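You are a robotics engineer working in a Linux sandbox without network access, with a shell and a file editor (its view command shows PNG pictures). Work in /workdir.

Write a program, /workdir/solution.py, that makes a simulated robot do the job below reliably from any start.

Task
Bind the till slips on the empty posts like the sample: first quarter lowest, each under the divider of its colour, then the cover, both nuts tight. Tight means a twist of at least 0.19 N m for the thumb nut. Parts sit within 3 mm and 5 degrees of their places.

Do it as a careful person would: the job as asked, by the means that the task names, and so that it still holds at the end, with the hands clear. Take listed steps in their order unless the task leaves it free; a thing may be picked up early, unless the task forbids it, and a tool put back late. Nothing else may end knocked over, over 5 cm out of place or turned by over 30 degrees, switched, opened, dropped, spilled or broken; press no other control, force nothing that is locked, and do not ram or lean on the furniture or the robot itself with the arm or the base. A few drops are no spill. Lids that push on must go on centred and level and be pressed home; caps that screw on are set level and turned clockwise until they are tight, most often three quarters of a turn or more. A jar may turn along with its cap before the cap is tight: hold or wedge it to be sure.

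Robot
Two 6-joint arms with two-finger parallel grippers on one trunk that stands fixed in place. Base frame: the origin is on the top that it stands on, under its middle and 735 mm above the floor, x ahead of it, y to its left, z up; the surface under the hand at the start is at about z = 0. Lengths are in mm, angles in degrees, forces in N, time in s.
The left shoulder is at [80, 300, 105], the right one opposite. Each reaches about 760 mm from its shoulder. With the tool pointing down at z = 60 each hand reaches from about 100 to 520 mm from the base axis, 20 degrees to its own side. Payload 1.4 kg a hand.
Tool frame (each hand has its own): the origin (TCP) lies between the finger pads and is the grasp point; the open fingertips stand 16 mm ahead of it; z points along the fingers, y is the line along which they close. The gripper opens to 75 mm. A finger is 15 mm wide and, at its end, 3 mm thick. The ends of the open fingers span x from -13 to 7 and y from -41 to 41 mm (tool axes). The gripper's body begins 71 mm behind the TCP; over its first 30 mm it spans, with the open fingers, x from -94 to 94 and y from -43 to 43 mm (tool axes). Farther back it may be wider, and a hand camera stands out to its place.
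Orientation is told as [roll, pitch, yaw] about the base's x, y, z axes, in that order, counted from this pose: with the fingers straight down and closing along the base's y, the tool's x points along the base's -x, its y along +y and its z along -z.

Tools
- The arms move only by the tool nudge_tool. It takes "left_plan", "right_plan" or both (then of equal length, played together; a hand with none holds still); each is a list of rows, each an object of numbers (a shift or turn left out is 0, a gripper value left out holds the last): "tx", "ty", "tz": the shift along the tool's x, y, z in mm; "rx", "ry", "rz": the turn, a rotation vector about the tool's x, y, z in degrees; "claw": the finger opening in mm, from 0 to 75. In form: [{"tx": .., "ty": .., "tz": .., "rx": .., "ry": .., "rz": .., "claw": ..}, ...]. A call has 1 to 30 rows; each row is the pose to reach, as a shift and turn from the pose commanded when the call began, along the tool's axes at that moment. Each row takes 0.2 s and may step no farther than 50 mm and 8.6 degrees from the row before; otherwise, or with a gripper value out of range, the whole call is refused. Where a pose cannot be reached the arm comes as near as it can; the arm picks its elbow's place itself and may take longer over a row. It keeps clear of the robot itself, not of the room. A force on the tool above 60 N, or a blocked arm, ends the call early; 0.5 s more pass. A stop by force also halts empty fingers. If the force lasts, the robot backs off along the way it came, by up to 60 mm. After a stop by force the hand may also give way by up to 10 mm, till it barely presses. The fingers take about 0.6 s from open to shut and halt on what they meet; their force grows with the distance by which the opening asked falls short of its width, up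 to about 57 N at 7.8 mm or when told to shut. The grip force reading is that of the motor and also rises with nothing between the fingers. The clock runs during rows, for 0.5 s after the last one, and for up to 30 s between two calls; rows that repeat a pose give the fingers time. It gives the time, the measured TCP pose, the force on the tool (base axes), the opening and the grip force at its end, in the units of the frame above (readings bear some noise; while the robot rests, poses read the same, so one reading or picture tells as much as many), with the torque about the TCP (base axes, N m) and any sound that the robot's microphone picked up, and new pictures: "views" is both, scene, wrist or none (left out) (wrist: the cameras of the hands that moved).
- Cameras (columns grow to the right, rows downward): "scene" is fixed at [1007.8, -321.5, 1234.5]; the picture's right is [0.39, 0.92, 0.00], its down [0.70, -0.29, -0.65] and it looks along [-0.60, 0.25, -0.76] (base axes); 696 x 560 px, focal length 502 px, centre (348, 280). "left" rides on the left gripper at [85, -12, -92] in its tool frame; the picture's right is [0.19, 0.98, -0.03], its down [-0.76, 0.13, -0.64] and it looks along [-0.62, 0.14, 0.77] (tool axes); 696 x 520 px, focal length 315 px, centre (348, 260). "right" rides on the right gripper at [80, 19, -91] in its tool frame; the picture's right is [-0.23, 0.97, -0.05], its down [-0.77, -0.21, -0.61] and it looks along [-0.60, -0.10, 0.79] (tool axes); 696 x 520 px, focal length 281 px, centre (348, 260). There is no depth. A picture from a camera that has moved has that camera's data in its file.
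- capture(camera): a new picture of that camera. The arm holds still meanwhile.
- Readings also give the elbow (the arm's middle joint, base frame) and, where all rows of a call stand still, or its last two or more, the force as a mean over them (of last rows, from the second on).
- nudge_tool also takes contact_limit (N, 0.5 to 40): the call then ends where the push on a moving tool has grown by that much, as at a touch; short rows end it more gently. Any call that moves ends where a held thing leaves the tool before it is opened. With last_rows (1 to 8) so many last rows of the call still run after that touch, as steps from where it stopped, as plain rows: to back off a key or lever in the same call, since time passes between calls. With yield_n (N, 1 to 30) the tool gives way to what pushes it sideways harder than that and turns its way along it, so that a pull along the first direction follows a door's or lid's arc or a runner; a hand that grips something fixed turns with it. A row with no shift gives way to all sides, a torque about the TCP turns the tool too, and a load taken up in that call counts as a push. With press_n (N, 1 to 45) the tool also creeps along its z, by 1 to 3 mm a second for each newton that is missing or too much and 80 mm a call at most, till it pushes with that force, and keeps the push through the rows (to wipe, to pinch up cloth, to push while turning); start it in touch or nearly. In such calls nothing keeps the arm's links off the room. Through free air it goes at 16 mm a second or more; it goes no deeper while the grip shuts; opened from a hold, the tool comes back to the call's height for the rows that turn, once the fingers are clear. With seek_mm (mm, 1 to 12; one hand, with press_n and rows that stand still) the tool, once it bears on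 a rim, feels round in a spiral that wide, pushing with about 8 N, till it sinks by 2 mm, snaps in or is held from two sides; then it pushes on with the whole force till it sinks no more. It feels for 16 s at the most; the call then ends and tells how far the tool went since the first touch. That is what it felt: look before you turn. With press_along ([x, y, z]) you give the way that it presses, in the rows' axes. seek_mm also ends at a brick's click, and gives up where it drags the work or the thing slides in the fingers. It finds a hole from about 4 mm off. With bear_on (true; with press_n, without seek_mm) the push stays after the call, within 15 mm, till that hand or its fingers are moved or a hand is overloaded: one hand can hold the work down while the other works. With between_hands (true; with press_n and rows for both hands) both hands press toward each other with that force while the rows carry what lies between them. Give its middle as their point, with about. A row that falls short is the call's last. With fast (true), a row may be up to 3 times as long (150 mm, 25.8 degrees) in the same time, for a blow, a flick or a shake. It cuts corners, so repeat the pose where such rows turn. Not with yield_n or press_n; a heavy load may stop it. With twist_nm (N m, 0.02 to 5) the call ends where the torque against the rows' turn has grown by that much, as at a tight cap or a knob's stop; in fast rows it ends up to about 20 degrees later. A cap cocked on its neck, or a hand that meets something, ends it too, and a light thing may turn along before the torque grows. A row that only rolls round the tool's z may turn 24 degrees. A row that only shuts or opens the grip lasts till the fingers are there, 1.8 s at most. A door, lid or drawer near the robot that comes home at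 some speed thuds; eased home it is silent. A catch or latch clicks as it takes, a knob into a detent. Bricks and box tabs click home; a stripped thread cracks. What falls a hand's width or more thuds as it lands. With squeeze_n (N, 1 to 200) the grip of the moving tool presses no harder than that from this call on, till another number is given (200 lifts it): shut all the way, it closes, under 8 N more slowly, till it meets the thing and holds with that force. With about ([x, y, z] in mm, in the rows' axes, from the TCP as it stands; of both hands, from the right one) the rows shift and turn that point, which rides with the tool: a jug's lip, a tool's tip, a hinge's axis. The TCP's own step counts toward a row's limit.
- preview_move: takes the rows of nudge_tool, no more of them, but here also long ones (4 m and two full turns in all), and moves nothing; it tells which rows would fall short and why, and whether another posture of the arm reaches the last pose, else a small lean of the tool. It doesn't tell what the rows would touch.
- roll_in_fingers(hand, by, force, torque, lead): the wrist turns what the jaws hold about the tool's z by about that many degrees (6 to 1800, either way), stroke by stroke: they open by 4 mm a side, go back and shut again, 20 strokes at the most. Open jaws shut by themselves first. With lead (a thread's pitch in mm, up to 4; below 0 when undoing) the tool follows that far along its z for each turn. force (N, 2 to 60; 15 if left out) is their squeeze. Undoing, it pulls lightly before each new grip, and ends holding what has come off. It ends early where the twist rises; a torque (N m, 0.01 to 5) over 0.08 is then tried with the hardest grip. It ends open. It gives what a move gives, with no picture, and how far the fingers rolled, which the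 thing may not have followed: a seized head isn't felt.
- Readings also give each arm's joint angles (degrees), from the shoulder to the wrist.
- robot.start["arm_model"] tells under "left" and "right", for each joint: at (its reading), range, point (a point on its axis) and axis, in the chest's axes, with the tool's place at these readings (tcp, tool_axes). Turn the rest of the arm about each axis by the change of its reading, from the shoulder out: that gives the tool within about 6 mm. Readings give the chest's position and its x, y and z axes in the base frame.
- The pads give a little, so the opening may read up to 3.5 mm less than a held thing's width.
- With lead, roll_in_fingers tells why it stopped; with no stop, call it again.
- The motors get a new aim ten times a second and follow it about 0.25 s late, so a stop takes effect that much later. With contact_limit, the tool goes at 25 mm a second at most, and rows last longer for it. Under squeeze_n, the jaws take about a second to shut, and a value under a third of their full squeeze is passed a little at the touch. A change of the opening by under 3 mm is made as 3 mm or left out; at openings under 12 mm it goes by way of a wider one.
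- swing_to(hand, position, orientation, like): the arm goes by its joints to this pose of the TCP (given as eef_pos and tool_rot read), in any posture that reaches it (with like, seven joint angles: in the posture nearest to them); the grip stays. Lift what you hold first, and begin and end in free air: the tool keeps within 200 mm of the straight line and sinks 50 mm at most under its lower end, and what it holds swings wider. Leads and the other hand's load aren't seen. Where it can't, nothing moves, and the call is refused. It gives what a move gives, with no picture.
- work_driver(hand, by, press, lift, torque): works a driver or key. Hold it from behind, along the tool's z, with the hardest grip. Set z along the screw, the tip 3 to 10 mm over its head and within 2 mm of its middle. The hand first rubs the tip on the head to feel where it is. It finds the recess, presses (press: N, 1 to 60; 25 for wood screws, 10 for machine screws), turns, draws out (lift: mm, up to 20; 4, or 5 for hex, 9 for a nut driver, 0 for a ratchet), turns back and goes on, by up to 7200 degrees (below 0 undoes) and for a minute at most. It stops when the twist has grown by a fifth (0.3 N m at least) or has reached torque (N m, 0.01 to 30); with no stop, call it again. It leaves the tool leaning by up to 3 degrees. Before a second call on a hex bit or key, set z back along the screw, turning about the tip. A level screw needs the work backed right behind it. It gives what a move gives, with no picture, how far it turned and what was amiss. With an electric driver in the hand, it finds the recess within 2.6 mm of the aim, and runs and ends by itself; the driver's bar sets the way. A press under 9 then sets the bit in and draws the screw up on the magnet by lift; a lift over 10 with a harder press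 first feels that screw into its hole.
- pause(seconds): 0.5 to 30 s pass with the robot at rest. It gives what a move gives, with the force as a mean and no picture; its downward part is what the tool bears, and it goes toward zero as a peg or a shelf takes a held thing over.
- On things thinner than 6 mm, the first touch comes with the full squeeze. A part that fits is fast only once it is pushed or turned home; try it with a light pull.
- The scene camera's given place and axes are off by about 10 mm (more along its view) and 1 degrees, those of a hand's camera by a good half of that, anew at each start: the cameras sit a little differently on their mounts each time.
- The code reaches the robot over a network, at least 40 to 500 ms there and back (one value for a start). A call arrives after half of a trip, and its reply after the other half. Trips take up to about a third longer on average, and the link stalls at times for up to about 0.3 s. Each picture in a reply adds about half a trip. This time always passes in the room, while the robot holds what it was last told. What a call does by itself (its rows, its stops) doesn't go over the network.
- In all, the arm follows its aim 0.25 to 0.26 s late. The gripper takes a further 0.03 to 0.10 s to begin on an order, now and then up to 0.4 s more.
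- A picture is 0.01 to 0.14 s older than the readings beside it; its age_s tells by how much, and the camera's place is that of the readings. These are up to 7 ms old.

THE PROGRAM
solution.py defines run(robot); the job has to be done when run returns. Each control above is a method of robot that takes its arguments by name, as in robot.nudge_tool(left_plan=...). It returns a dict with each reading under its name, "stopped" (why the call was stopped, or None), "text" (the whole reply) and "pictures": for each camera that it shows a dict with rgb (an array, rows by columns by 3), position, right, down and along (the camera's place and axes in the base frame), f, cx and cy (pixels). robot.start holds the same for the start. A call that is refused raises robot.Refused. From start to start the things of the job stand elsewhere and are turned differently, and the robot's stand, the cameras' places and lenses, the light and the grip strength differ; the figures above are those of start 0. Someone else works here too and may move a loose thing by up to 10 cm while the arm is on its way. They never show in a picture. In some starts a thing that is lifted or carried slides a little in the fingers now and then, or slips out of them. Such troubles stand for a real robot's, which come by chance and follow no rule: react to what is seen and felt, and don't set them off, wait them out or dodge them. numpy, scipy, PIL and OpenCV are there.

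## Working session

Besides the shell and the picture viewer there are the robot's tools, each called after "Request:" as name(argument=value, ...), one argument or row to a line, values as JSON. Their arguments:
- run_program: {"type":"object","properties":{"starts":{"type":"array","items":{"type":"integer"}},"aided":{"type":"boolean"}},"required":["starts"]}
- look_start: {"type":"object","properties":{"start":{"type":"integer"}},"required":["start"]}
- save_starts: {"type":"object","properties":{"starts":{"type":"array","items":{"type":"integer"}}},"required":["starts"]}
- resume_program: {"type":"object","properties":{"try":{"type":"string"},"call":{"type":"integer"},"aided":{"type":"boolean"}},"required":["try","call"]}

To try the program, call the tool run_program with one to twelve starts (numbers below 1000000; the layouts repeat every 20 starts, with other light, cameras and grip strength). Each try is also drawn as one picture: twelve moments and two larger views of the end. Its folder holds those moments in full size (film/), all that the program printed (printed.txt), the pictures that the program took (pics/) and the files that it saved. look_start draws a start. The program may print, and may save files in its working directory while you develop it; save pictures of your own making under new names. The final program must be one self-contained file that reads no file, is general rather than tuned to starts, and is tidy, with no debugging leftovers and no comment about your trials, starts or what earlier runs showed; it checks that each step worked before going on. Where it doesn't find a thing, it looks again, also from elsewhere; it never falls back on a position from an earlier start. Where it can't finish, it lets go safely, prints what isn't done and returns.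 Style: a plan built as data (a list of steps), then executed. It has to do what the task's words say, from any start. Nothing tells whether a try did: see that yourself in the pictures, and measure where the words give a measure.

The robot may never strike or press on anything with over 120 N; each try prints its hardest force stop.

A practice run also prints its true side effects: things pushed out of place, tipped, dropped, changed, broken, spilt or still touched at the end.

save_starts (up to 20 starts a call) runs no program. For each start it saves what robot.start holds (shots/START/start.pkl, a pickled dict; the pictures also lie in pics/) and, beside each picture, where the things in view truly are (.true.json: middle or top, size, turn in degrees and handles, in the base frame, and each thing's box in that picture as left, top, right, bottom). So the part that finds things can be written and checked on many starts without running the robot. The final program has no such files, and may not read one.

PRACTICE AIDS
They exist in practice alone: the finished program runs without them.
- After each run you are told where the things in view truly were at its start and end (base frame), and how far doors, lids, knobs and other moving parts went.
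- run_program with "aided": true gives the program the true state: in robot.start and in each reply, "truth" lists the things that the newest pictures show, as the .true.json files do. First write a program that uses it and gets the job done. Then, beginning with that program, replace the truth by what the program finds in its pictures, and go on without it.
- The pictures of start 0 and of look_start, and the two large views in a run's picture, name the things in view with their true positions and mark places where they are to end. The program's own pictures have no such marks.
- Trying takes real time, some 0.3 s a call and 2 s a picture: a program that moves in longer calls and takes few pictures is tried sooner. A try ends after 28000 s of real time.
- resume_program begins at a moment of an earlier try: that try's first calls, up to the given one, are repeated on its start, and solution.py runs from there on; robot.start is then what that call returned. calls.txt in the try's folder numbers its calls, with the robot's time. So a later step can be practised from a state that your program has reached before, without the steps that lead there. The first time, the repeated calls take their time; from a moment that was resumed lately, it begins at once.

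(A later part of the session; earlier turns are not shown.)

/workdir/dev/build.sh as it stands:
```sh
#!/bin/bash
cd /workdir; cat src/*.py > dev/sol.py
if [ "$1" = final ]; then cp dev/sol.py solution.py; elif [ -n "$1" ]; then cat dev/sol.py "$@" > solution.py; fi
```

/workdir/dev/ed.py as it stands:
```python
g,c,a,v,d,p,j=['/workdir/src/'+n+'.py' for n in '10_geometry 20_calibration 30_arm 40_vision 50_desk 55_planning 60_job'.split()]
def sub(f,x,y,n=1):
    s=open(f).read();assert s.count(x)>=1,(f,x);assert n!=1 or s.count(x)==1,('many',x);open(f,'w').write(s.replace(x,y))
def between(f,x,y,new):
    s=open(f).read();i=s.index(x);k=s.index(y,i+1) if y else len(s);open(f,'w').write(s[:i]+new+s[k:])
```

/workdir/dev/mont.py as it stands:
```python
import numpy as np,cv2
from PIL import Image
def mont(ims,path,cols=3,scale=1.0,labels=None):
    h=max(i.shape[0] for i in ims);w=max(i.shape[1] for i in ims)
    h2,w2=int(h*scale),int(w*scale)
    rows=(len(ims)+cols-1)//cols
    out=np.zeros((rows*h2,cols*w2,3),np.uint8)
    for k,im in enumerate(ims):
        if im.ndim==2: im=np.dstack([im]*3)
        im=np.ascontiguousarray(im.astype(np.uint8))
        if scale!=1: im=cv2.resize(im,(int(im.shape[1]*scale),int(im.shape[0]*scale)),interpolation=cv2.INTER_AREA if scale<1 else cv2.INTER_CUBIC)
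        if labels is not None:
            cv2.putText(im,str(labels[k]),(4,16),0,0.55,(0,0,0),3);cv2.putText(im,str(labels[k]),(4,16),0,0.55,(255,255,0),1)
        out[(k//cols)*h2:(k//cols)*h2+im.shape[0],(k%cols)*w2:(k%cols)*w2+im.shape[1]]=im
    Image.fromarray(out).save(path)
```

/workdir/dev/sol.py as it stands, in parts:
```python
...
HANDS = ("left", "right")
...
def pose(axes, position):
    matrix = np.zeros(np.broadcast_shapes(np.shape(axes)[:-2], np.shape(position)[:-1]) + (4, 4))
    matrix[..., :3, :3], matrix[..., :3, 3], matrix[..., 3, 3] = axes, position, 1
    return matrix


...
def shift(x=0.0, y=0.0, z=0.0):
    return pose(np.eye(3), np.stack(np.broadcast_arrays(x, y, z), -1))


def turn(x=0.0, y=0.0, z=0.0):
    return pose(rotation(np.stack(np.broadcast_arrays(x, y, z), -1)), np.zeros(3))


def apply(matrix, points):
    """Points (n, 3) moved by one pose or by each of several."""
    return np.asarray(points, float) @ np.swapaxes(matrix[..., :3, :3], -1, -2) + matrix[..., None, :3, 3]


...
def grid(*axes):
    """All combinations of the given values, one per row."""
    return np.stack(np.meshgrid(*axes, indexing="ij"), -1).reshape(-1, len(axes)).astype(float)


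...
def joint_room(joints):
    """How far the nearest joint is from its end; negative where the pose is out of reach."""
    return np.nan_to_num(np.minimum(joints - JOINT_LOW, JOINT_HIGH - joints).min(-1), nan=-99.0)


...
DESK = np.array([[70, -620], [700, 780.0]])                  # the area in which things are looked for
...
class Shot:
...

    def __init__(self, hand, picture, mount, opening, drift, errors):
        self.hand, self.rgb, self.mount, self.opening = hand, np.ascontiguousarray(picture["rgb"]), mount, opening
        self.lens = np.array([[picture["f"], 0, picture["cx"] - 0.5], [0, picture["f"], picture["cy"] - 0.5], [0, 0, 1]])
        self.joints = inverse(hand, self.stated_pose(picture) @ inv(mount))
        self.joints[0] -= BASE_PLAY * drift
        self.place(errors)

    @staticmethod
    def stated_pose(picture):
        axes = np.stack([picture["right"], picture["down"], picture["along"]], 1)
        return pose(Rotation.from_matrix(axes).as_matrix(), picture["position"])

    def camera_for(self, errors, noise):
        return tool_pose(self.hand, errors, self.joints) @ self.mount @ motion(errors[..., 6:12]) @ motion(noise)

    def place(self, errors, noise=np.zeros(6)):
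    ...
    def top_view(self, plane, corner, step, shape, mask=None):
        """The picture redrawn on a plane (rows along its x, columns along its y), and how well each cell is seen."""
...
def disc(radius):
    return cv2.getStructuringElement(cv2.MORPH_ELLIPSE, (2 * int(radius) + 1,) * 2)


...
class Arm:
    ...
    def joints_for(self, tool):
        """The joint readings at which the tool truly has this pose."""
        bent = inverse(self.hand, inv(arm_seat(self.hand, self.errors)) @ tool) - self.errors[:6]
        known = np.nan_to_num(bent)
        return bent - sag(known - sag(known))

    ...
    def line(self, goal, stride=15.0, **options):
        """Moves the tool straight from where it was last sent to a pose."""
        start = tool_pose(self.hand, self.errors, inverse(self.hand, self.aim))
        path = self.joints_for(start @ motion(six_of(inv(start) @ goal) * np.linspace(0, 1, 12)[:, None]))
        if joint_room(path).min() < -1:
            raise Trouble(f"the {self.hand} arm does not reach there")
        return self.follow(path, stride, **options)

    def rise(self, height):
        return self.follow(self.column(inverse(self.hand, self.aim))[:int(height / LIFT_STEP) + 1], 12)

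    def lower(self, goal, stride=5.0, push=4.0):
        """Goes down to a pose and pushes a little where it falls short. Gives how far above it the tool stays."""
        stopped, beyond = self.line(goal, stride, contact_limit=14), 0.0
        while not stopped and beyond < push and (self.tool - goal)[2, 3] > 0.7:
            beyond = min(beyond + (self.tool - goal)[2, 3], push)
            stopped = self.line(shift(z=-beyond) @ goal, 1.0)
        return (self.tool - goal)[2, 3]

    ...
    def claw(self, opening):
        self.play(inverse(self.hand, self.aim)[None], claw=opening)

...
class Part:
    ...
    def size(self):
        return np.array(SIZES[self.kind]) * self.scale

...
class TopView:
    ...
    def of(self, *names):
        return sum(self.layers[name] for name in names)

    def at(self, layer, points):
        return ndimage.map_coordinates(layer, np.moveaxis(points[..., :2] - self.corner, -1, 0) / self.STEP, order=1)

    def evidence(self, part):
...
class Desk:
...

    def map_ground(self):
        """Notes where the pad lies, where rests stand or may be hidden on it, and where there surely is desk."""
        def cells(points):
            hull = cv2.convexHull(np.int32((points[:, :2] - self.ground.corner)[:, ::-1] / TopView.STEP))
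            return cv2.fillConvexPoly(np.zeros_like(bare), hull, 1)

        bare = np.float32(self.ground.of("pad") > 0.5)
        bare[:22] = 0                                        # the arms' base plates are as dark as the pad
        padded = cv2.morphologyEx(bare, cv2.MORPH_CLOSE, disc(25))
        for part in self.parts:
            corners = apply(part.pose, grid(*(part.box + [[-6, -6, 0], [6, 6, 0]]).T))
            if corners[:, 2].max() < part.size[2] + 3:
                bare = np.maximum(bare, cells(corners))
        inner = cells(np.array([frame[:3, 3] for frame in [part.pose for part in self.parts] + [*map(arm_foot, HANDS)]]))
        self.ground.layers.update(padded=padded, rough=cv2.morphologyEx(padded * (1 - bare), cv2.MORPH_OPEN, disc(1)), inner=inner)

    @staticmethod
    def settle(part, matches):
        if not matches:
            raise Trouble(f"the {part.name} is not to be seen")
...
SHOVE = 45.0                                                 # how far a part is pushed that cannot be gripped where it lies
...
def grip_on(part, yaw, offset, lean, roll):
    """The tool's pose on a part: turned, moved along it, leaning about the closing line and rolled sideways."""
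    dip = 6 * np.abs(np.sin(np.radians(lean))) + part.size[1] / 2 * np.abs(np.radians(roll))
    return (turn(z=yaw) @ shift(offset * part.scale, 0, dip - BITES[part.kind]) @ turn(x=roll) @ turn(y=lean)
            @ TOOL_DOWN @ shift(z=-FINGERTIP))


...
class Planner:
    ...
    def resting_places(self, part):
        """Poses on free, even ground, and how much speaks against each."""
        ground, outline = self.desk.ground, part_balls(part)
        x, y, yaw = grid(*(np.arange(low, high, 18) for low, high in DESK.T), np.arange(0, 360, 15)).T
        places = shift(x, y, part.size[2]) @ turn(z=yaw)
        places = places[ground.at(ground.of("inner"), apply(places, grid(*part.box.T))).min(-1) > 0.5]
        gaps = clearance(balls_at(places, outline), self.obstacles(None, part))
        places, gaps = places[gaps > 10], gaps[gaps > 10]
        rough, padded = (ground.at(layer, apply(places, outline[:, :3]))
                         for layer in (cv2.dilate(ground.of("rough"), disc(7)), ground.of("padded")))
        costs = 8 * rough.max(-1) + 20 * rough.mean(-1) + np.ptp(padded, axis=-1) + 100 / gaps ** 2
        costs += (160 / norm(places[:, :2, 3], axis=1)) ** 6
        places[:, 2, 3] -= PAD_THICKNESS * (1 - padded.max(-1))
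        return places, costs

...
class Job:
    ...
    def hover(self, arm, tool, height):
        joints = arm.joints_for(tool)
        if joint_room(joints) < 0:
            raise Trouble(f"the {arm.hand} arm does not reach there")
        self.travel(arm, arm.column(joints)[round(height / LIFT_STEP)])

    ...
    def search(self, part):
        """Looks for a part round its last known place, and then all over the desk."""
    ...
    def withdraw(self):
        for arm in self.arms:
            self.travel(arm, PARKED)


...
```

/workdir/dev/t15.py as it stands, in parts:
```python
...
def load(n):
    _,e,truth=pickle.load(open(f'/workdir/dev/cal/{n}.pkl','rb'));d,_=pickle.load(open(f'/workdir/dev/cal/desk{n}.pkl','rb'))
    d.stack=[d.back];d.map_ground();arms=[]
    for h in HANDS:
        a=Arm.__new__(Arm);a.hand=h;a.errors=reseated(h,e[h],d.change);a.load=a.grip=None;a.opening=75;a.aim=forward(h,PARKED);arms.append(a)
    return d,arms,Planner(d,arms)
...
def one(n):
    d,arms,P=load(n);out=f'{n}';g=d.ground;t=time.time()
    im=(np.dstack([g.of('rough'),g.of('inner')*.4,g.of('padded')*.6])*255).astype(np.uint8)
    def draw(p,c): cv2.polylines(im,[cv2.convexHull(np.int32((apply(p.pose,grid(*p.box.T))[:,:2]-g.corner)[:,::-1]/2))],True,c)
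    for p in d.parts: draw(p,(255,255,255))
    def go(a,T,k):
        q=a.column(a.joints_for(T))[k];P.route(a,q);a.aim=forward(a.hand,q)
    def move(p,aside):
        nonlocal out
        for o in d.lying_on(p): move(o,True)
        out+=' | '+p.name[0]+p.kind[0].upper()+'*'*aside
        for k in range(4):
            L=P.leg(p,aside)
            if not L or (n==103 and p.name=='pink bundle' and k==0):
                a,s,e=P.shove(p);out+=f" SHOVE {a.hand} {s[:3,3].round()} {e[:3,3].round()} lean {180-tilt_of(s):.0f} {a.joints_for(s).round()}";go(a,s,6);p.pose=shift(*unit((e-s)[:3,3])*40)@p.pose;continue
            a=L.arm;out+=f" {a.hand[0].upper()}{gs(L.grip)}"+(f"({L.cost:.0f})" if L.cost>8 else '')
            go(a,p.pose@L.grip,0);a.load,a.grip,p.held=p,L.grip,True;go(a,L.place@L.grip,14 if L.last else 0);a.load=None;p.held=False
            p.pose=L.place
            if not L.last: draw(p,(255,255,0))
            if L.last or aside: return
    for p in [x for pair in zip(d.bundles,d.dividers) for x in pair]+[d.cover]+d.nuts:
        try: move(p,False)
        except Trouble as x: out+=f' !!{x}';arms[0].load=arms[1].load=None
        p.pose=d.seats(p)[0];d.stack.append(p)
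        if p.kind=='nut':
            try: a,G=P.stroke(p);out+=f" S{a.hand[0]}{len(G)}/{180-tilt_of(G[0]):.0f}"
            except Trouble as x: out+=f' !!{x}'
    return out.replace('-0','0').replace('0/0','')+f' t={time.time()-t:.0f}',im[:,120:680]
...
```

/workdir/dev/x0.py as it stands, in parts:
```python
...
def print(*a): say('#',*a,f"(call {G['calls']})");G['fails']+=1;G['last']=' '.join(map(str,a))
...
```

View /workdir/v/a.png

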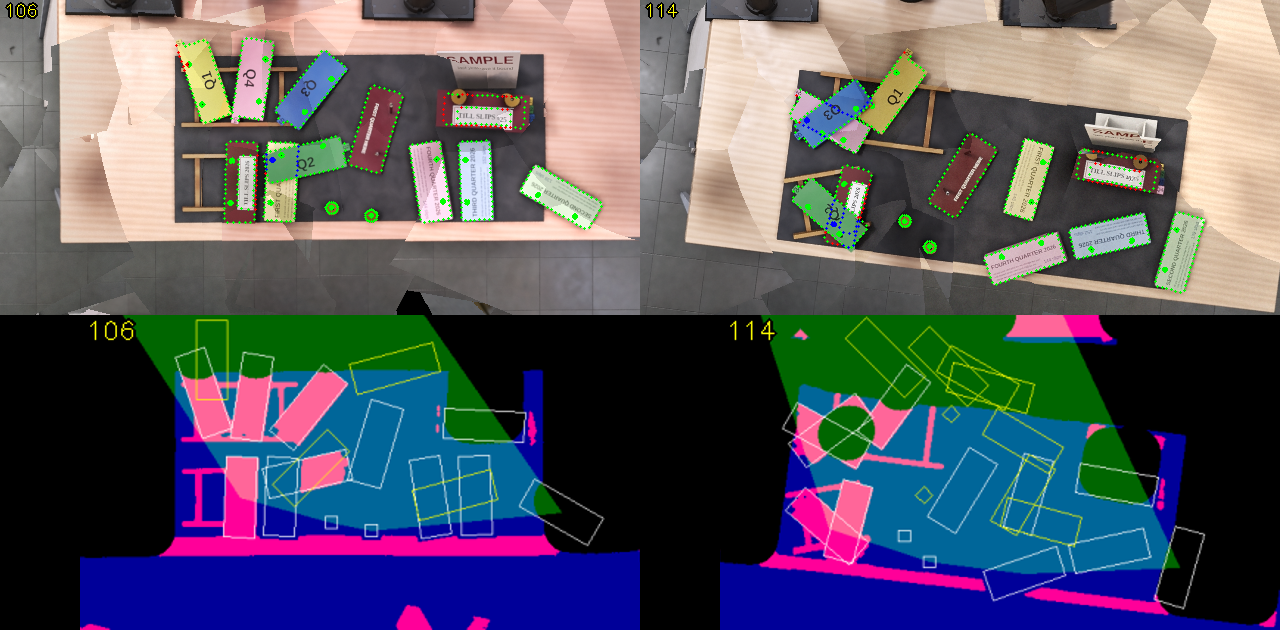

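```bash
cd /workdir/dev && python3 - <<'EOF'
from ed import *
between(d,'    def map_ground(','    @staticmethod','''    def map_ground(self):
        """Notes where the pad lies, where rests stand or may be hidden on it, and where there surely is desk."""
        def hull(cells):
            return cv2.fillConvexPoly(np.zeros_like(bare), cv2.convexHull(np.int32(cells[:, ::-1])), 1)

        ground = self.ground
        bare = np.float32(ground.of("pad") > 0.5)
        bare[:22] = 0                                        # the arms' base plates are as dark as the pad
        padded = np.float32(ndimage.binary_fill_holes(cv2.morphologyEx(bare, cv2.MORPH_CLOSE, disc(25))))
        for part in self.parts:
            corners = apply(part.pose, grid(*(part.box + [[-6, -6, 0], [6, 6, 0]]).T))
            if corners[:, 2].max() < part.size[2] + 3:
                bare = np.maximum(bare, hull(ground.cells(corners)))
        among = hull(ground.cells(np.array([part.pose for part in self.parts] + [*map(arm_foot, HANDS)])[:, :3, 3])) > 0
        wood = ndimage.binary_propagation(among, mask=among | ndimage.binary_erosion(ground.of("table") > 0.5, disc(10)))
        rough = cv2.morphologyEx(padded * (1 - bare), cv2.MORPH_OPEN, disc(1))
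        ground.layers.update(padded=padded, rough=rough, desk=hull(np.argwhere(wood)))

''')
sub(v,'''    def at(self, layer, points):
        return ndimage.map_coordinates(layer, np.moveaxis(points[..., :2] - self.corner, -1, 0) / self.STEP, order=1)
''','''    def cells(self, points):
        return (points[..., :2] - self.corner) / self.STEP

    def at(self, layer, points):
        return ndimage.map_coordinates(layer, np.moveaxis(self.cells(points), -1, 0), order=1)
''')
sub(p,'ground.of("inner")','ground.of("desk")')
t='/workdir/dev/t15.py'
sub(t,"g.of('inner')","g.of('desk')")
EOF
cd /workdir; dev/build.sh; cat > dev/t18.py <<'EOF'
from t15 import *
ims=[]
for n in range(100,120):
    d,arms,P=load(n);shots=pickle.load(open(f'/workdir/dev/cal/{n}.pkl','rb'))[0]
    V=[s.top_view(shift(z=8),DESK[0],2,(DESK[1]-DESK[0])/2) for s in shots];I=np.array([v[0] for v in V]);Q=np.array([v[1] for v in V]);im=np.take_along_axis(I,Q.argmax(0)[None,...,None],0)[0].copy()
    cv2.drawContours(im,cv2.findContours(np.uint8(d.ground.of('desk')),0,2)[0],-1,(255,0,0),4);ims.append(im)
mont(ims,'/workdir/v/a.png',5,.4,range(100,120))
EOF
cat > dev/plan.sh <<'XEOF'
cd /workdir; python3 dev/t15.py "$@" > /tmp/o.txt; python3 - <<'EOF'
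import re
for l in open('/tmp/o.txt'):
    x=l.strip().split(' | ');y='|'.join(s for s in x[1:] if re.search(r'!!|SHOVE|\((1[3-9]|[2-9]\d)\)',s))
    if y: print(x[0],y)
EOF
XEOF
(cd dev; python3 t18.py); bash dev/plan.sh; (cd dev; python3 t18.py)
```

```text
103 pB SHOVE left [578. 538.  20.] [525. 518.  20.] lean 28 [-25.  59.  43.  50.  89.  -3.] L0/7
106 gD* R17/-21(57)|yB R0/-7(25) L|gB L17/-7(22) L|gD R(19) L
114 fN L0/28(38) L0/7 Sl69/7
```

View /workdir/v/a.png

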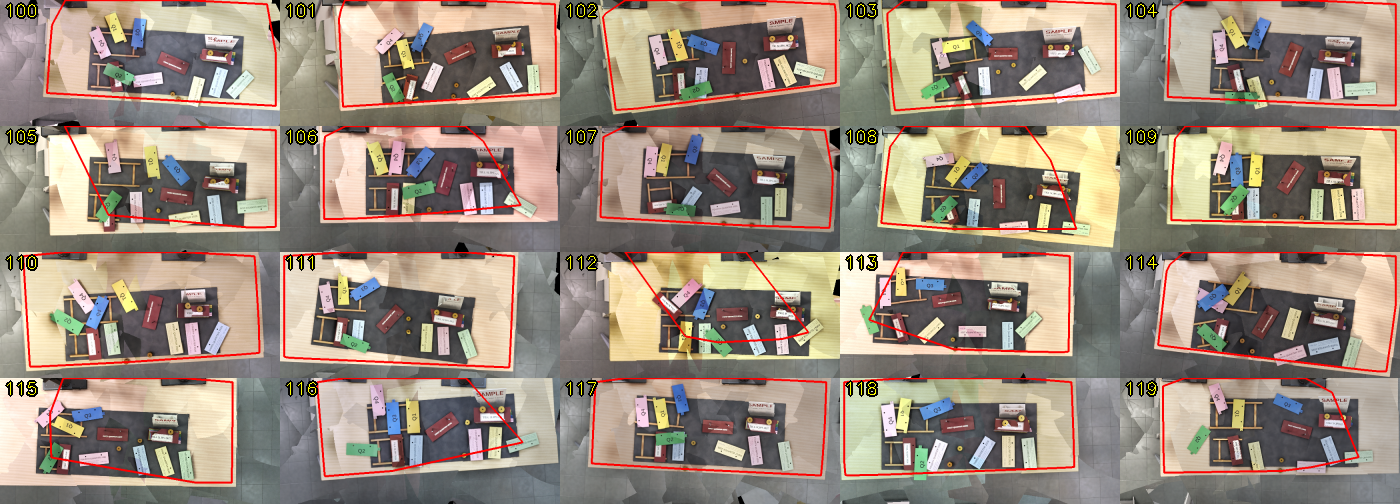

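```bash
cd /workdir/dev && python3 - <<'EOF'
from ed import *
sub(d,'''        wood = ndimage.binary_propagation(among, mask=among | ndimage.binary_erosion(ground.of("table") > 0.5, disc(10)))
''','''        wood = ndimage.binary_erosion(ground.of("table", "cream", "pink") > 0.6, disc(10))
        wood = ndimage.binary_propagation(among, mask=among | wood)
''')
EOF
cd /workdir; dev/build.sh; bash dev/plan.sh 106 114 103 112; (cd dev; python3 t18.py)
```

```text
106 gD* R17/-21(57)|yB R0/-7(25) L|gB L17/-7(22) L|gD R(19) L
114 fN L0/28(38) L0/7 Sl69/7
103 pB SHOVE left [578. 538.  20.] [525. 518.  20.] lean 28 [-25.  59.  43.  50.  89.  -3.] L0/7
```

View /workdir/v/a.png

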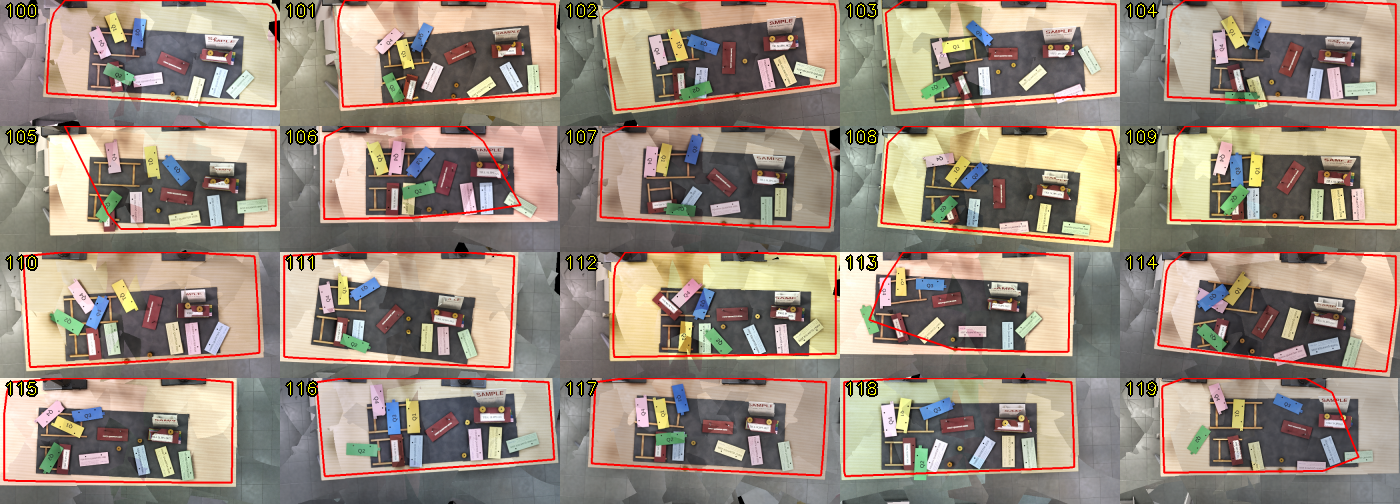

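```bash
cd /workdir/dev && python3 - <<'EOF'
from ed import *
sub(d,'''        wood = ndimage.binary_propagation(among, mask=among | wood)
''','''        wood = among | ndimage.binary_propagation(wood & (ndimage.distance_transform_edt(~among) < 50), mask=wood)
''')
EOF
cd /workdir; dev/build.sh; bash dev/plan.sh 106; cat > dev/x7.py <<'EOF'
START=int(os.getcwd().split('start')[-1]) if 'start' in os.getcwd() else -1
if START not in (101,104): SKIP=('run the','tighten')
if START==102:
    _verdict=verdict;_plan=make_plan
    def make_plan(job): G['job']=job;return _plan(job)
    def verdict(robot):
        v=_verdict(robot);job=G['job'];a=job.arms[0];d=job.desk
        T=d.back.pose@shift(z=40)@grip_on(d.bundles[0],np.array([0,180]),0,0,0);T=T[joint_room(a.joints_for(T)).argmax()]
        job.hover(a,T,40);a.claw(75);a.lower(T);a.claw(0);s=np.sign(a.joints[5]);a.line(shift(-50,-50)@T@turn(z=40*s),5);a.claw(75);a.rise(60);job.withdraw();return v
EOF
dev/build.sh dev/x0.py dev/x7.py; python3 -c "import solution"; rm -rf runs/0{05,08,09,10,11,12,13,14,15,16}_*
```

```text
(no output)
```

Request:
run_program(
  starts=[101,104,102,103,105,106,107,108],
  aided=true,
)

```text
start 101: the program ran to its end; ended at 1402 s after 643 calls; force stops 0; side effects: none; picture: runs/025_start101/film.png
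truly, at the start (base frame, mm): file back middle [342.0, 279.0, 27.0], turned 115.0 degrees; yellow slip bundle middle [521.0, 387.0, -1.0], turned -55.0 degrees; yellow divider middle [352.0, 6.0, 4.0], turned 15.0 degrees; green slip bundle middle [472.0, 649.0, -1.0], turned 4.0 degrees; green divider middle [520.0, -50.0, 6.0], turned 26.0 degrees; blue slip bundle middle [460.0, 537.0, -1.0], turned 29.0 degrees; blue divider middle [268.0, 86.0, 3.0], turned -28.0 degrees; pink slip bundle middle [465.0, 143.0, -1.0], turned 156.0 degrees; pink divider middle [278.0, -72.0, 3.0], turned 135.0 degrees; file cover middle [524.0, 27.0, 5.0], turned 167.0 degrees; thumb nut middle [502.0, 263.0, 1.0], turned -111.0 degrees; thumb nut middle [558.0, 248.0, 1.0], turned 17.0 degrees; black desk pad middle [405.0, 263.0, -7.0], turned 96.0 degrees; finished slip file middle [326.0, 513.0, 29.0], turned 93.0 degrees; sample sign middle [251.0, 510.0, 42.0], turned 96.0 degrees; wooden rest middle [346.0, 8.0, -1.0], turned 96.0 degrees
truly, at the end (base frame, mm): file back middle [350.0, 276.0, 27.0], turned 115.0 degrees; green slip bundle middle [351.0, 276.0, 16.0], turned 115.0 degrees; blue slip bundle middle [350.0, 276.0, 27.0], turned 115.0 degrees; pink slip bundle middle [350.0, 276.0, 39.0], turned 116.0 degrees; pink divider middle [348.0, 281.0, 44.0], turned 116.0 degrees; file cover middle [351.0, 276.0, 47.0], turned 116.0 degrees; thumb nut middle [318.0, 304.0, 55.0], turned -112.0 degrees; thumb nut middle [351.0, 234.0, 55.0], turned -53.0 degrees; sample sign middle [251.0, 510.0, 42.0], turned 96.0 degrees; finished slip file middle [326.0, 513.0, 29.0], turned 93.0 degrees; black desk pad middle [405.0, 263.0, -7.0], turned 96.0 degrees
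done: the slips are bound and both nuts are tight | t=1402 troubles 0 bad ['yellow slip bundle?', 'yellow divider?', 'blue divider?', 'pink slip bundle'] nuts [[39, 17, 8], [-38, 17, 8]]

start 104: the program ran to its end; ended at 1460 s after 639 calls; force stops 0; side effects: none; picture: runs/025_start104/film.png
truly, at the start (base frame, mm): file back middle [370.0, 239.0, 32.0], turned 158.0 degrees; yellow slip bundle middle [540.0, 71.0, 1.0], turned -163.0 degrees; yellow divider middle [242.0, -47.0, 7.0], turned 30.0 degrees; green slip bundle middle [515.0, 590.0, 1.0], turned -87.0 degrees; green divider middle [566.0, -1.0, 10.0], turned 90.0 degrees; blue slip bundle middle [492.0, 361.0, 1.0], turned 172.0 degrees; blue divider middle [246.0, 73.0, 7.0], turned -24.0 degrees; pink slip bundle middle [486.0, 462.0, 1.0], turned 8.0 degrees; pink divider middle [309.0, -116.0, 8.0], turned -173.0 degrees; file cover middle [479.0, -32.0, 8.0], turned -166.0 degrees; thumb nut middle [544.0, 176.0, 3.0], turned -172.0 degrees; thumb nut middle [483.0, 143.0, 3.0], turned -36.0 degrees; black desk pad middle [400.0, 214.0, -5.0], turned 88.0 degrees; finished slip file middle [355.0, 467.0, 34.0], turned 85.0 degrees; sample sign middle [284.0, 474.0, 46.0], turned 88.0 degrees; wooden rest middle [473.0, -72.0, 1.0], turned 88.0 degrees
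truly, at the end (base frame, mm): file back middle [375.0, 233.0, 32.0], turned 163.0 degrees; yellow slip bundle middle [374.0, 234.0, 7.0], turned 163.0 degrees; yellow divider middle [368.0, 235.0, 13.0], turned 163.0 degrees; green slip bundle middle [375.0, 233.0, 20.0], turned 163.0 degrees; green divider middle [369.0, 234.0, 26.0], turned 162.0 degrees; blue slip bundle middle [375.0, 233.0, 32.0], turned 162.0 degrees; blue divider middle [369.0, 235.0, 39.0], turned 162.0 degrees; pink slip bundle middle [375.0, 233.0, 45.0], turned 163.0 degrees; pink divider middle [369.0, 235.0, 51.0], turned 163.0 degrees; file cover middle [376.0, 233.0, 54.0], turned 163.0 degrees; thumb nut middle [329.0, 227.0, 63.0], turned -31.0 degrees; thumb nut middle [410.0, 202.0, 63.0], turned 90.0 degrees; sample sign middle [284.0, 475.0, 46.0], turned 88.0 degrees; finished slip file middle [356.0, 467.0, 34.0], turned 85.0 degrees; black desk pad middle [400.0, 215.0, -5.0], turned 88.0 degrees
done: the slips are bound and both nuts are tight | t=1460 troubles 0 bad [] nuts [[42, 19, 9], [-43, 19, 9]]

start 102: the program ran to its end; ended at 826 s after 417 calls; force stops 0; side effects: none; picture: runs/025_start102/film.png
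truly, at the start (base frame, mm): file back middle [367.0, 216.0, 33.0], turned 177.0 degrees; yellow slip bundle middle [439.0, 496.0, 3.0], turned -156.0 degrees; yellow divider middle [290.0, -39.0, 9.0], turned -164.0 degrees; green slip bundle middle [444.0, 618.0, 3.0], turned -107.0 degrees; green divider middle [529.0, 42.0, 11.0], turned -74.0 degrees; blue slip bundle middle [487.0, 73.0, 3.0], turned 174.0 degrees; blue divider middle [295.0, 85.0, 6.0], turned -111.0 degrees; pink slip bundle middle [453.0, 402.0, 3.0], turned 11.0 degrees; pink divider middle [328.0, -134.0, 9.0], turned 13.0 degrees; file cover middle [488.0, -36.0, 10.0], turned -177.0 degrees; thumb nut middle [384.0, 295.0, 5.0], turned -138.0 degrees; thumb nut middle [557.0, 252.0, 2.0], turned 29.0 degrees; black desk pad middle [379.0, 217.0, -3.0], turned 95.0 degrees; finished slip file middle [300.0, 474.0, 35.0], turned 92.0 degrees; sample sign middle [224.0, 472.0, 49.0], turned 95.0 degrees; wooden rest middle [493.0, -71.0, 3.0], turned 95.0 degrees
truly, at the end (base frame, mm): file back middle [361.0, 156.0, 33.0], turned 136.0 degrees; yellow slip bundle middle [361.0, 156.0, 10.0], turned 136.0 degrees; yellow divider middle [357.0, 160.0, 16.0], turned 136.0 degrees; green slip bundle middle [362.0, 156.0, 22.0], turned 136.0 degrees; green divider middle [356.0, 160.0, 28.0], turned 136.0 degrees; blue slip bundle middle [361.0, 156.0, 34.0], turned 136.0 degrees; blue divider middle [356.0, 160.0, 40.0], turned 136.0 degrees; pink slip bundle middle [360.0, 156.0, 46.0], turned 136.0 degrees; pink divider middle [356.0, 162.0, 53.0], turned 136.0 degrees; file cover middle [361.0, 157.0, 56.0], turned 136.0 degrees; thumb nut middle [378.0, 114.0, 68.0], turned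 179.0 degrees; thumb nut middle [319.0, 171.0, 68.0], turned -44.0 degrees; sample sign middle [224.0, 472.0, 49.0], turned 95.0 degrees; finished slip file middle [300.0, 474.0, 35.0], turned 92.0 degrees; black desk pad middle [379.0, 217.0, -3.0], turned 95.0 degrees
done: the slips are bound and both nuts are tight | t=806 troubles 4 bad [] nuts [[-41, 19, 12], [41, 18, 12]]

start 103: the program ran to its end; ended at 742 s after 351 calls; force stops 0; side effects: none; picture: runs/025_start103/film.png
truly, at the start (base frame, mm): file back middle [335.0, 195.0, 27.0], turned 90.0 degrees; yellow slip bundle middle [455.0, 343.0, 0.0], turned 131.0 degrees; yellow divider middle [292.0, -35.0, 8.0], turned 99.0 degrees; green slip bundle middle [369.0, 625.0, -1.0], turned 30.0 degrees; green divider middle [512.0, -151.0, -2.0], turned -60.0 degrees; blue slip bundle middle [471.0, 101.0, 0.0], turned -176.0 degrees; blue divider middle [234.0, 81.0, 3.0], turned 47.0 degrees; pink slip bundle middle [537.0, 522.0, 0.0], turned -70.0 degrees; pink divider middle [333.0, -118.0, 7.0], turned -162.0 degrees; file cover middle [492.0, -12.0, 6.0], turned -159.0 degrees; thumb nut middle [392.0, 246.0, 2.0], turned 61.0 degrees; thumb nut middle [425.0, 170.0, 2.0], turned -82.0 degrees; black desk pad middle [392.0, 218.0, -6.0], turned 94.0 degrees; finished slip file middle [320.0, 468.0, 29.0], turned 91.0 degrees; sample sign middle [248.0, 468.0, 51.0], turned 94.0 degrees; wooden rest middle [496.0, -63.0, 0.0], turned 94.0 degrees
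truly, at the end (base frame, mm): file back middle [335.0, 195.0, 27.0], turned 90.0 degrees; yellow slip bundle middle [334.0, 195.0, 5.0], turned 90.0 degrees; yellow divider middle [334.0, 201.0, 11.0], turned 90.0 degrees; green slip bundle middle [334.0, 195.0, 17.0], turned 90.0 degrees; green divider middle [334.0, 201.0, 22.0], turned 90.0 degrees; blue slip bundle middle [334.0, 195.0, 28.0], turned 90.0 degrees; blue divider middle [335.0, 201.0, 33.0], turned 90.0 degrees; pink slip bundle middle [335.0, 195.0, 39.0], turned 90.0 degrees; pink divider middle [334.0, 202.0, 44.0], turned 90.0 degrees; file cover middle [334.0, 196.0, 47.0], turned 90.0 degrees; thumb nut middle [318.0, 233.0, 60.0], turned 62.0 degrees; thumb nut middle [318.0, 158.0, 60.0], turned 109.0 degrees; sample sign middle [248.0, 468.0, 51.0], turned 94.0 degrees; finished slip file middle [320.0, 468.0, 29.0], turned 91.0 degrees; black desk pad middle [392.0, 218.0, -6.0], turned 94.0 degrees
done: the slips are bound and both nuts are tight | t=742 troubles 0 bad [] nuts [[38, 17, 13], [-37, 17, 13]]

start 105: the program ran to its end; ended at 646 s after 344 calls; force stops 0; side effects: none; picture: runs/025_start105/film.png
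truly, at the start (base frame, mm): file back middle [428.0, 254.0, 38.0], turned -100.0 degrees; yellow slip bundle middle [544.0, 290.0, 8.0], turned 98.0 degrees; yellow divider middle [258.0, 136.0, 5.0], turned 6.0 degrees; green slip bundle middle [490.0, 632.0, 7.0], turned -87.0 degrees; green divider middle [473.0, -93.0, 16.0], turned -37.0 degrees; blue slip bundle middle [507.0, 443.0, 8.0], turned -175.0 degrees; blue divider middle [294.0, 251.0, 5.0], turned -143.0 degrees; pink slip bundle middle [478.0, 50.0, 8.0], turned -180.0 degrees; pink divider middle [220.0, -59.0, 10.0], turned -173.0 degrees; file cover middle [514.0, -89.0, 13.0], turned 0.0 degrees; thumb nut middle [395.0, 121.0, 10.0], turned -87.0 degrees; thumb nut middle [496.0, 160.0, 10.0], turned -26.0 degrees; black desk pad middle [408.0, 207.0, 2.0], turned 86.0 degrees; finished slip file middle [373.0, 475.0, 40.0], turned 83.0 degrees; sample sign middle [301.0, 485.0, 55.0], turned 86.0 degrees; wooden rest middle [473.0, -110.0, 8.0], turned 85.0 degrees
truly, at the end (base frame, mm): file back middle [429.0, 254.0, 38.0], turned -100.0 degrees; yellow slip bundle middle [428.0, 254.0, 14.0], turned -100.0 degrees; yellow divider middle [427.0, 249.0, 21.0], turned -100.0 degrees; green slip bundle middle [429.0, 255.0, 27.0], turned -99.0 degrees; green divider middle [428.0, 248.0, 33.0], turned -99.0 degrees; blue slip bundle middle [429.0, 255.0, 39.0], turned -99.0 degrees; blue divider middle [428.0, 247.0, 45.0], turned -99.0 degrees; pink slip bundle middle [429.0, 254.0, 52.0], turned -98.0 degrees; pink divider middle [427.0, 247.0, 58.0], turned -98.0 degrees; file cover middle [428.0, 253.0, 61.0], turned -99.0 degrees; thumb nut middle [454.0, 292.0, 74.0],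 turned -63.0 degrees; thumb nut middle [440.0, 210.0, 74.0], turned -34.0 degrees; sample sign middle [301.0, 485.0, 55.0], turned 86.0 degrees; finished slip file middle [373.0, 475.0, 40.0], turned 83.0 degrees; black desk pad middle [408.0, 207.0, 2.0], turned 86.0 degrees
done: the slips are bound and both nuts are tight | t=646 troubles 0 bad [] nuts [[-42, 18, 13], [41, 18, 13]]

start 106: the program ran to its end; ended at 834 s after 430 calls; force stops 0; side effects: none; picture: runs/025_start106/film.png
truly, at the start (base frame, mm): file back middle [327.0, 216.0, 30.0], turned -16.0 degrees; yellow slip bundle middle [434.0, 28.0, -1.0], turned 178.0 degrees; yellow divider middle [229.0, -130.0, 6.0], turned -161.0 degrees; green slip bundle middle [458.0, 590.0, -2.0], turned -119.0 degrees; green divider middle [388.0, 81.0, 4.0], turned 104.0 degrees; blue slip bundle middle [427.0, 418.0, -1.0], turned -177.0 degrees; blue divider middle [254.0, 81.0, 2.0], turned -38.0 degrees; pink slip bundle middle [430.0, 328.0, -1.0], turned 10.0 degrees; pink divider middle [236.0, -32.0, 6.0], turned -8.0 degrees; file cover middle [436.0, -52.0, 5.0], turned 179.0 degrees; thumb nut middle [485.0, 131.0, 2.0], turned -24.0 degrees; thumb nut middle [500.0, 210.0, 2.0], turned 62.0 degrees; black desk pad middle [346.0, 184.0, -7.0], turned 91.0 degrees; finished slip file middle [286.0, 433.0, 32.0], turned 88.0 degrees; wooden rest middle [437.0, -97.0, -1.0], turned 91.0 degrees; sample sign middle [210.0, 437.0, 44.0], turned 91.0 degrees
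truly, at the end (base frame, mm): file back middle [328.0, 218.0, 30.0], turned -16.0 degrees; yellow slip bundle middle [328.0, 218.0, 6.0], turned -16.0 degrees; yellow divider middle [335.0, 216.0, 12.0], turned -16.0 degrees; green slip bundle middle [329.0, 218.0, 19.0], turned -16.0 degrees; green divider middle [335.0, 216.0, 25.0], turned -15.0 degrees; blue slip bundle middle [329.0, 218.0, 31.0], turned -15.0 degrees; blue divider middle [335.0, 215.0, 38.0], turned -16.0 degrees; pink slip bundle middle [328.0, 217.0, 44.0], turned -16.0 degrees; pink divider middle [335.0, 215.0, 51.0], turned -15.0 degrees; file cover middle [328.0, 217.0, 54.0], turned -15.0 degrees; thumb nut middle [292.0, 247.0, 67.0], turned 83.0 degrees; thumb nut middle [374.0, 225.0, 67.0], turned -59.0 degrees; sample sign middle [210.0, 437.0, 44.0], turned 91.0 degrees; finished slip file middle [286.0, 433.0, 32.0], turned 88.0 degrees; black desk pad middle [346.0, 184.0, -7.0], turned 91.0 degrees; wooden rest middle [265.0, -59.0, -1.0], turned 91.0 degrees
done: the slips are bound and both nuts are tight | t=834 troubles 1 bad [] nuts [[-43, 18, 13], [42, 19, 13]]

start 107: the program ran to its end; ended at 843 s after 437 calls; force stops 0; side effects: none; picture: runs/025_start107/film.png
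truly, at the start (base frame, mm): file back middle [355.0, 189.0, 33.0], turned -132.0 degrees; yellow slip bundle middle [456.0, 483.0, 5.0], turned 178.0 degrees; yellow divider middle [242.0, -100.0, 9.0], turned -13.0 degrees; green slip bundle middle [500.0, 413.0, 5.0], turned 180.0 degrees; green divider middle [489.0, -22.0, 14.0], turned -97.0 degrees; blue slip bundle middle [448.0, 27.0, 5.0], turned 145.0 degrees; blue divider middle [183.0, 50.0, 7.0], turned 164.0 degrees; pink slip bundle middle [486.0, 207.0, 5.0], turned 99.0 degrees; pink divider middle [253.0, -165.0, 10.0], turned -6.0 degrees; file cover middle [472.0, -109.0, 11.0], turned -83.0 degrees; thumb nut middle [565.0, 197.0, 3.0], turned -74.0 degrees; thumb nut middle [572.0, 334.0, 3.0], turned -159.0 degrees; finished slip file middle [329.0, 427.0, 35.0], turned 84.0 degrees; black desk pad middle [368.0, 168.0, -2.0], turned 87.0 degrees; sample sign middle [256.0, 436.0, 53.0], turned 87.0 degrees; wooden rest middle [429.0, -117.0, 5.0], turned 5.0 degrees
truly, at the end (base frame, mm): file back middle [355.0, 189.0, 33.0], turned -131.0 degrees; yellow slip bundle middle [357.0, 189.0, 10.0], turned -131.0 degrees; yellow divider middle [352.0, 185.0, 16.0], turned -131.0 degrees; green slip bundle middle [355.0, 189.0, 22.0], turned -131.0 degrees; green divider middle [352.0, 184.0, 28.0], turned -131.0 degrees; blue slip bundle middle [356.0, 188.0, 34.0], turned -131.0 degrees; pink slip bundle middle [356.0, 189.0, 45.0], turned -131.0 degrees; pink divider middle [352.0, 184.0, 51.0], turned -131.0 degrees; file cover middle [356.0, 189.0, 54.0], turned -131.0 degrees; thumb nut middle [394.0, 206.0, 66.0], turned -11.0 degrees; thumb nut middle [343.0, 148.0, 66.0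], turned -37.0 degrees; sample sign middle [256.0, 436.0, 53.0], turned 87.0 degrees; finished slip file middle [329.0, 427.0, 35.0], turned 84.0 degrees; black desk pad middle [368.0, 168.0, -2.0], turned 87.0 degrees; wooden rest middle [271.0, -68.0, 5.0], turned 91.0 degrees
done: the slips are bound and both nuts are tight | t=843 troubles 0 bad [] nuts [[-38, 18, 12], [39, 18, 12]]

start 108: the program ran to its end; ended at 999 s after 404 calls; force stops 0; side effects: none; picture: runs/025_start108/film.png
truly, at the start (base frame, mm): file back middle [401.0, 175.0, 26.0], turned -179.0 degrees; yellow slip bundle middle [521.0, 400.0, -2.0], turned -8.0 degrees; yellow divider middle [291.0, -37.0, 2.0], turned -36.0 degrees; green slip bundle middle [576.0, 564.0, -2.0], turned 82.0 degrees; green divider middle [485.0, -103.0, 7.0], turned -43.0 degrees; blue slip bundle middle [498.0, 48.0, -2.0], turned -5.0 degrees; blue divider middle [306.0, 55.0, 3.0], turned 134.0 degrees; pink slip bundle middle [574.0, 250.0, -2.0], turned 97.0 degrees; pink divider middle [234.0, -129.0, 2.0], turned -80.0 degrees; file cover middle [483.0, -70.0, 4.0], turned 20.0 degrees; thumb nut middle [580.0, -45.0, -4.0], turned 73.0 degrees; thumb nut middle [415.0, 334.0, 0.0], turned -40.0 degrees; black desk pad middle [420.0, 183.0, -8.0], turned 85.0 degrees; finished slip file middle [390.0, 447.0, 28.0], turned 82.0 degrees; sample sign middle [319.0, 458.0, 44.0], turned 85.0 degrees; wooden rest middle [480.0, -107.0, -2.0], turned -88.0 degrees
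truly, at the end (base frame, mm): file back middle [401.0, 175.0, 26.0], turned -178.0 degrees; yellow slip bundle middle [402.0, 176.0, 4.0], turned -178.0 degrees; yellow divider middle [396.0, 176.0, 10.0], turned -179.0 degrees; green slip bundle middle [150.0, 602.0, -6.0], turned -15.0 degrees; green divider middle [485.0, -103.0, 7.0], turned -43.0 degrees; blue slip bundle middle [498.0, 48.0, -2.0], turned -5.0 degrees; blue divider middle [306.0, 55.0, 3.0], turned 134.0 degrees; pink slip bundle middle [574.0, 250.0, -2.0], turned 97.0 degrees; pink divider middle [234.0, -129.0, 2.0], turned -80.0 degrees; file cover middle [483.0, -70.0, 4.0], turned 20.0 degrees; thumb nut middle [580.0, -45.0, -4.0], turned 73.0 degrees; thumb nut middle [415.0, 334.0, 0.0], turned -40.0 degrees; sample sign middle [319.0, 458.0, 44.0], turned 85.0 degrees; finished slip file middle [390.0, 447.0, 28.0], turned 82.0 degrees; black desk pad middle [420.0, 183.0, -8.0], turned 85.0 degrees
not done: bind the green bundle; bind the green divider; bin | t=999 troubles 7 bad ['green slip bundle', 'green divider', 'blue slip bundle', 'blue divider', 'pink slip bundle', 'pink divider', 'file cover'] nuts [[-171, 226, -8], [-20, -158, -4]]
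```

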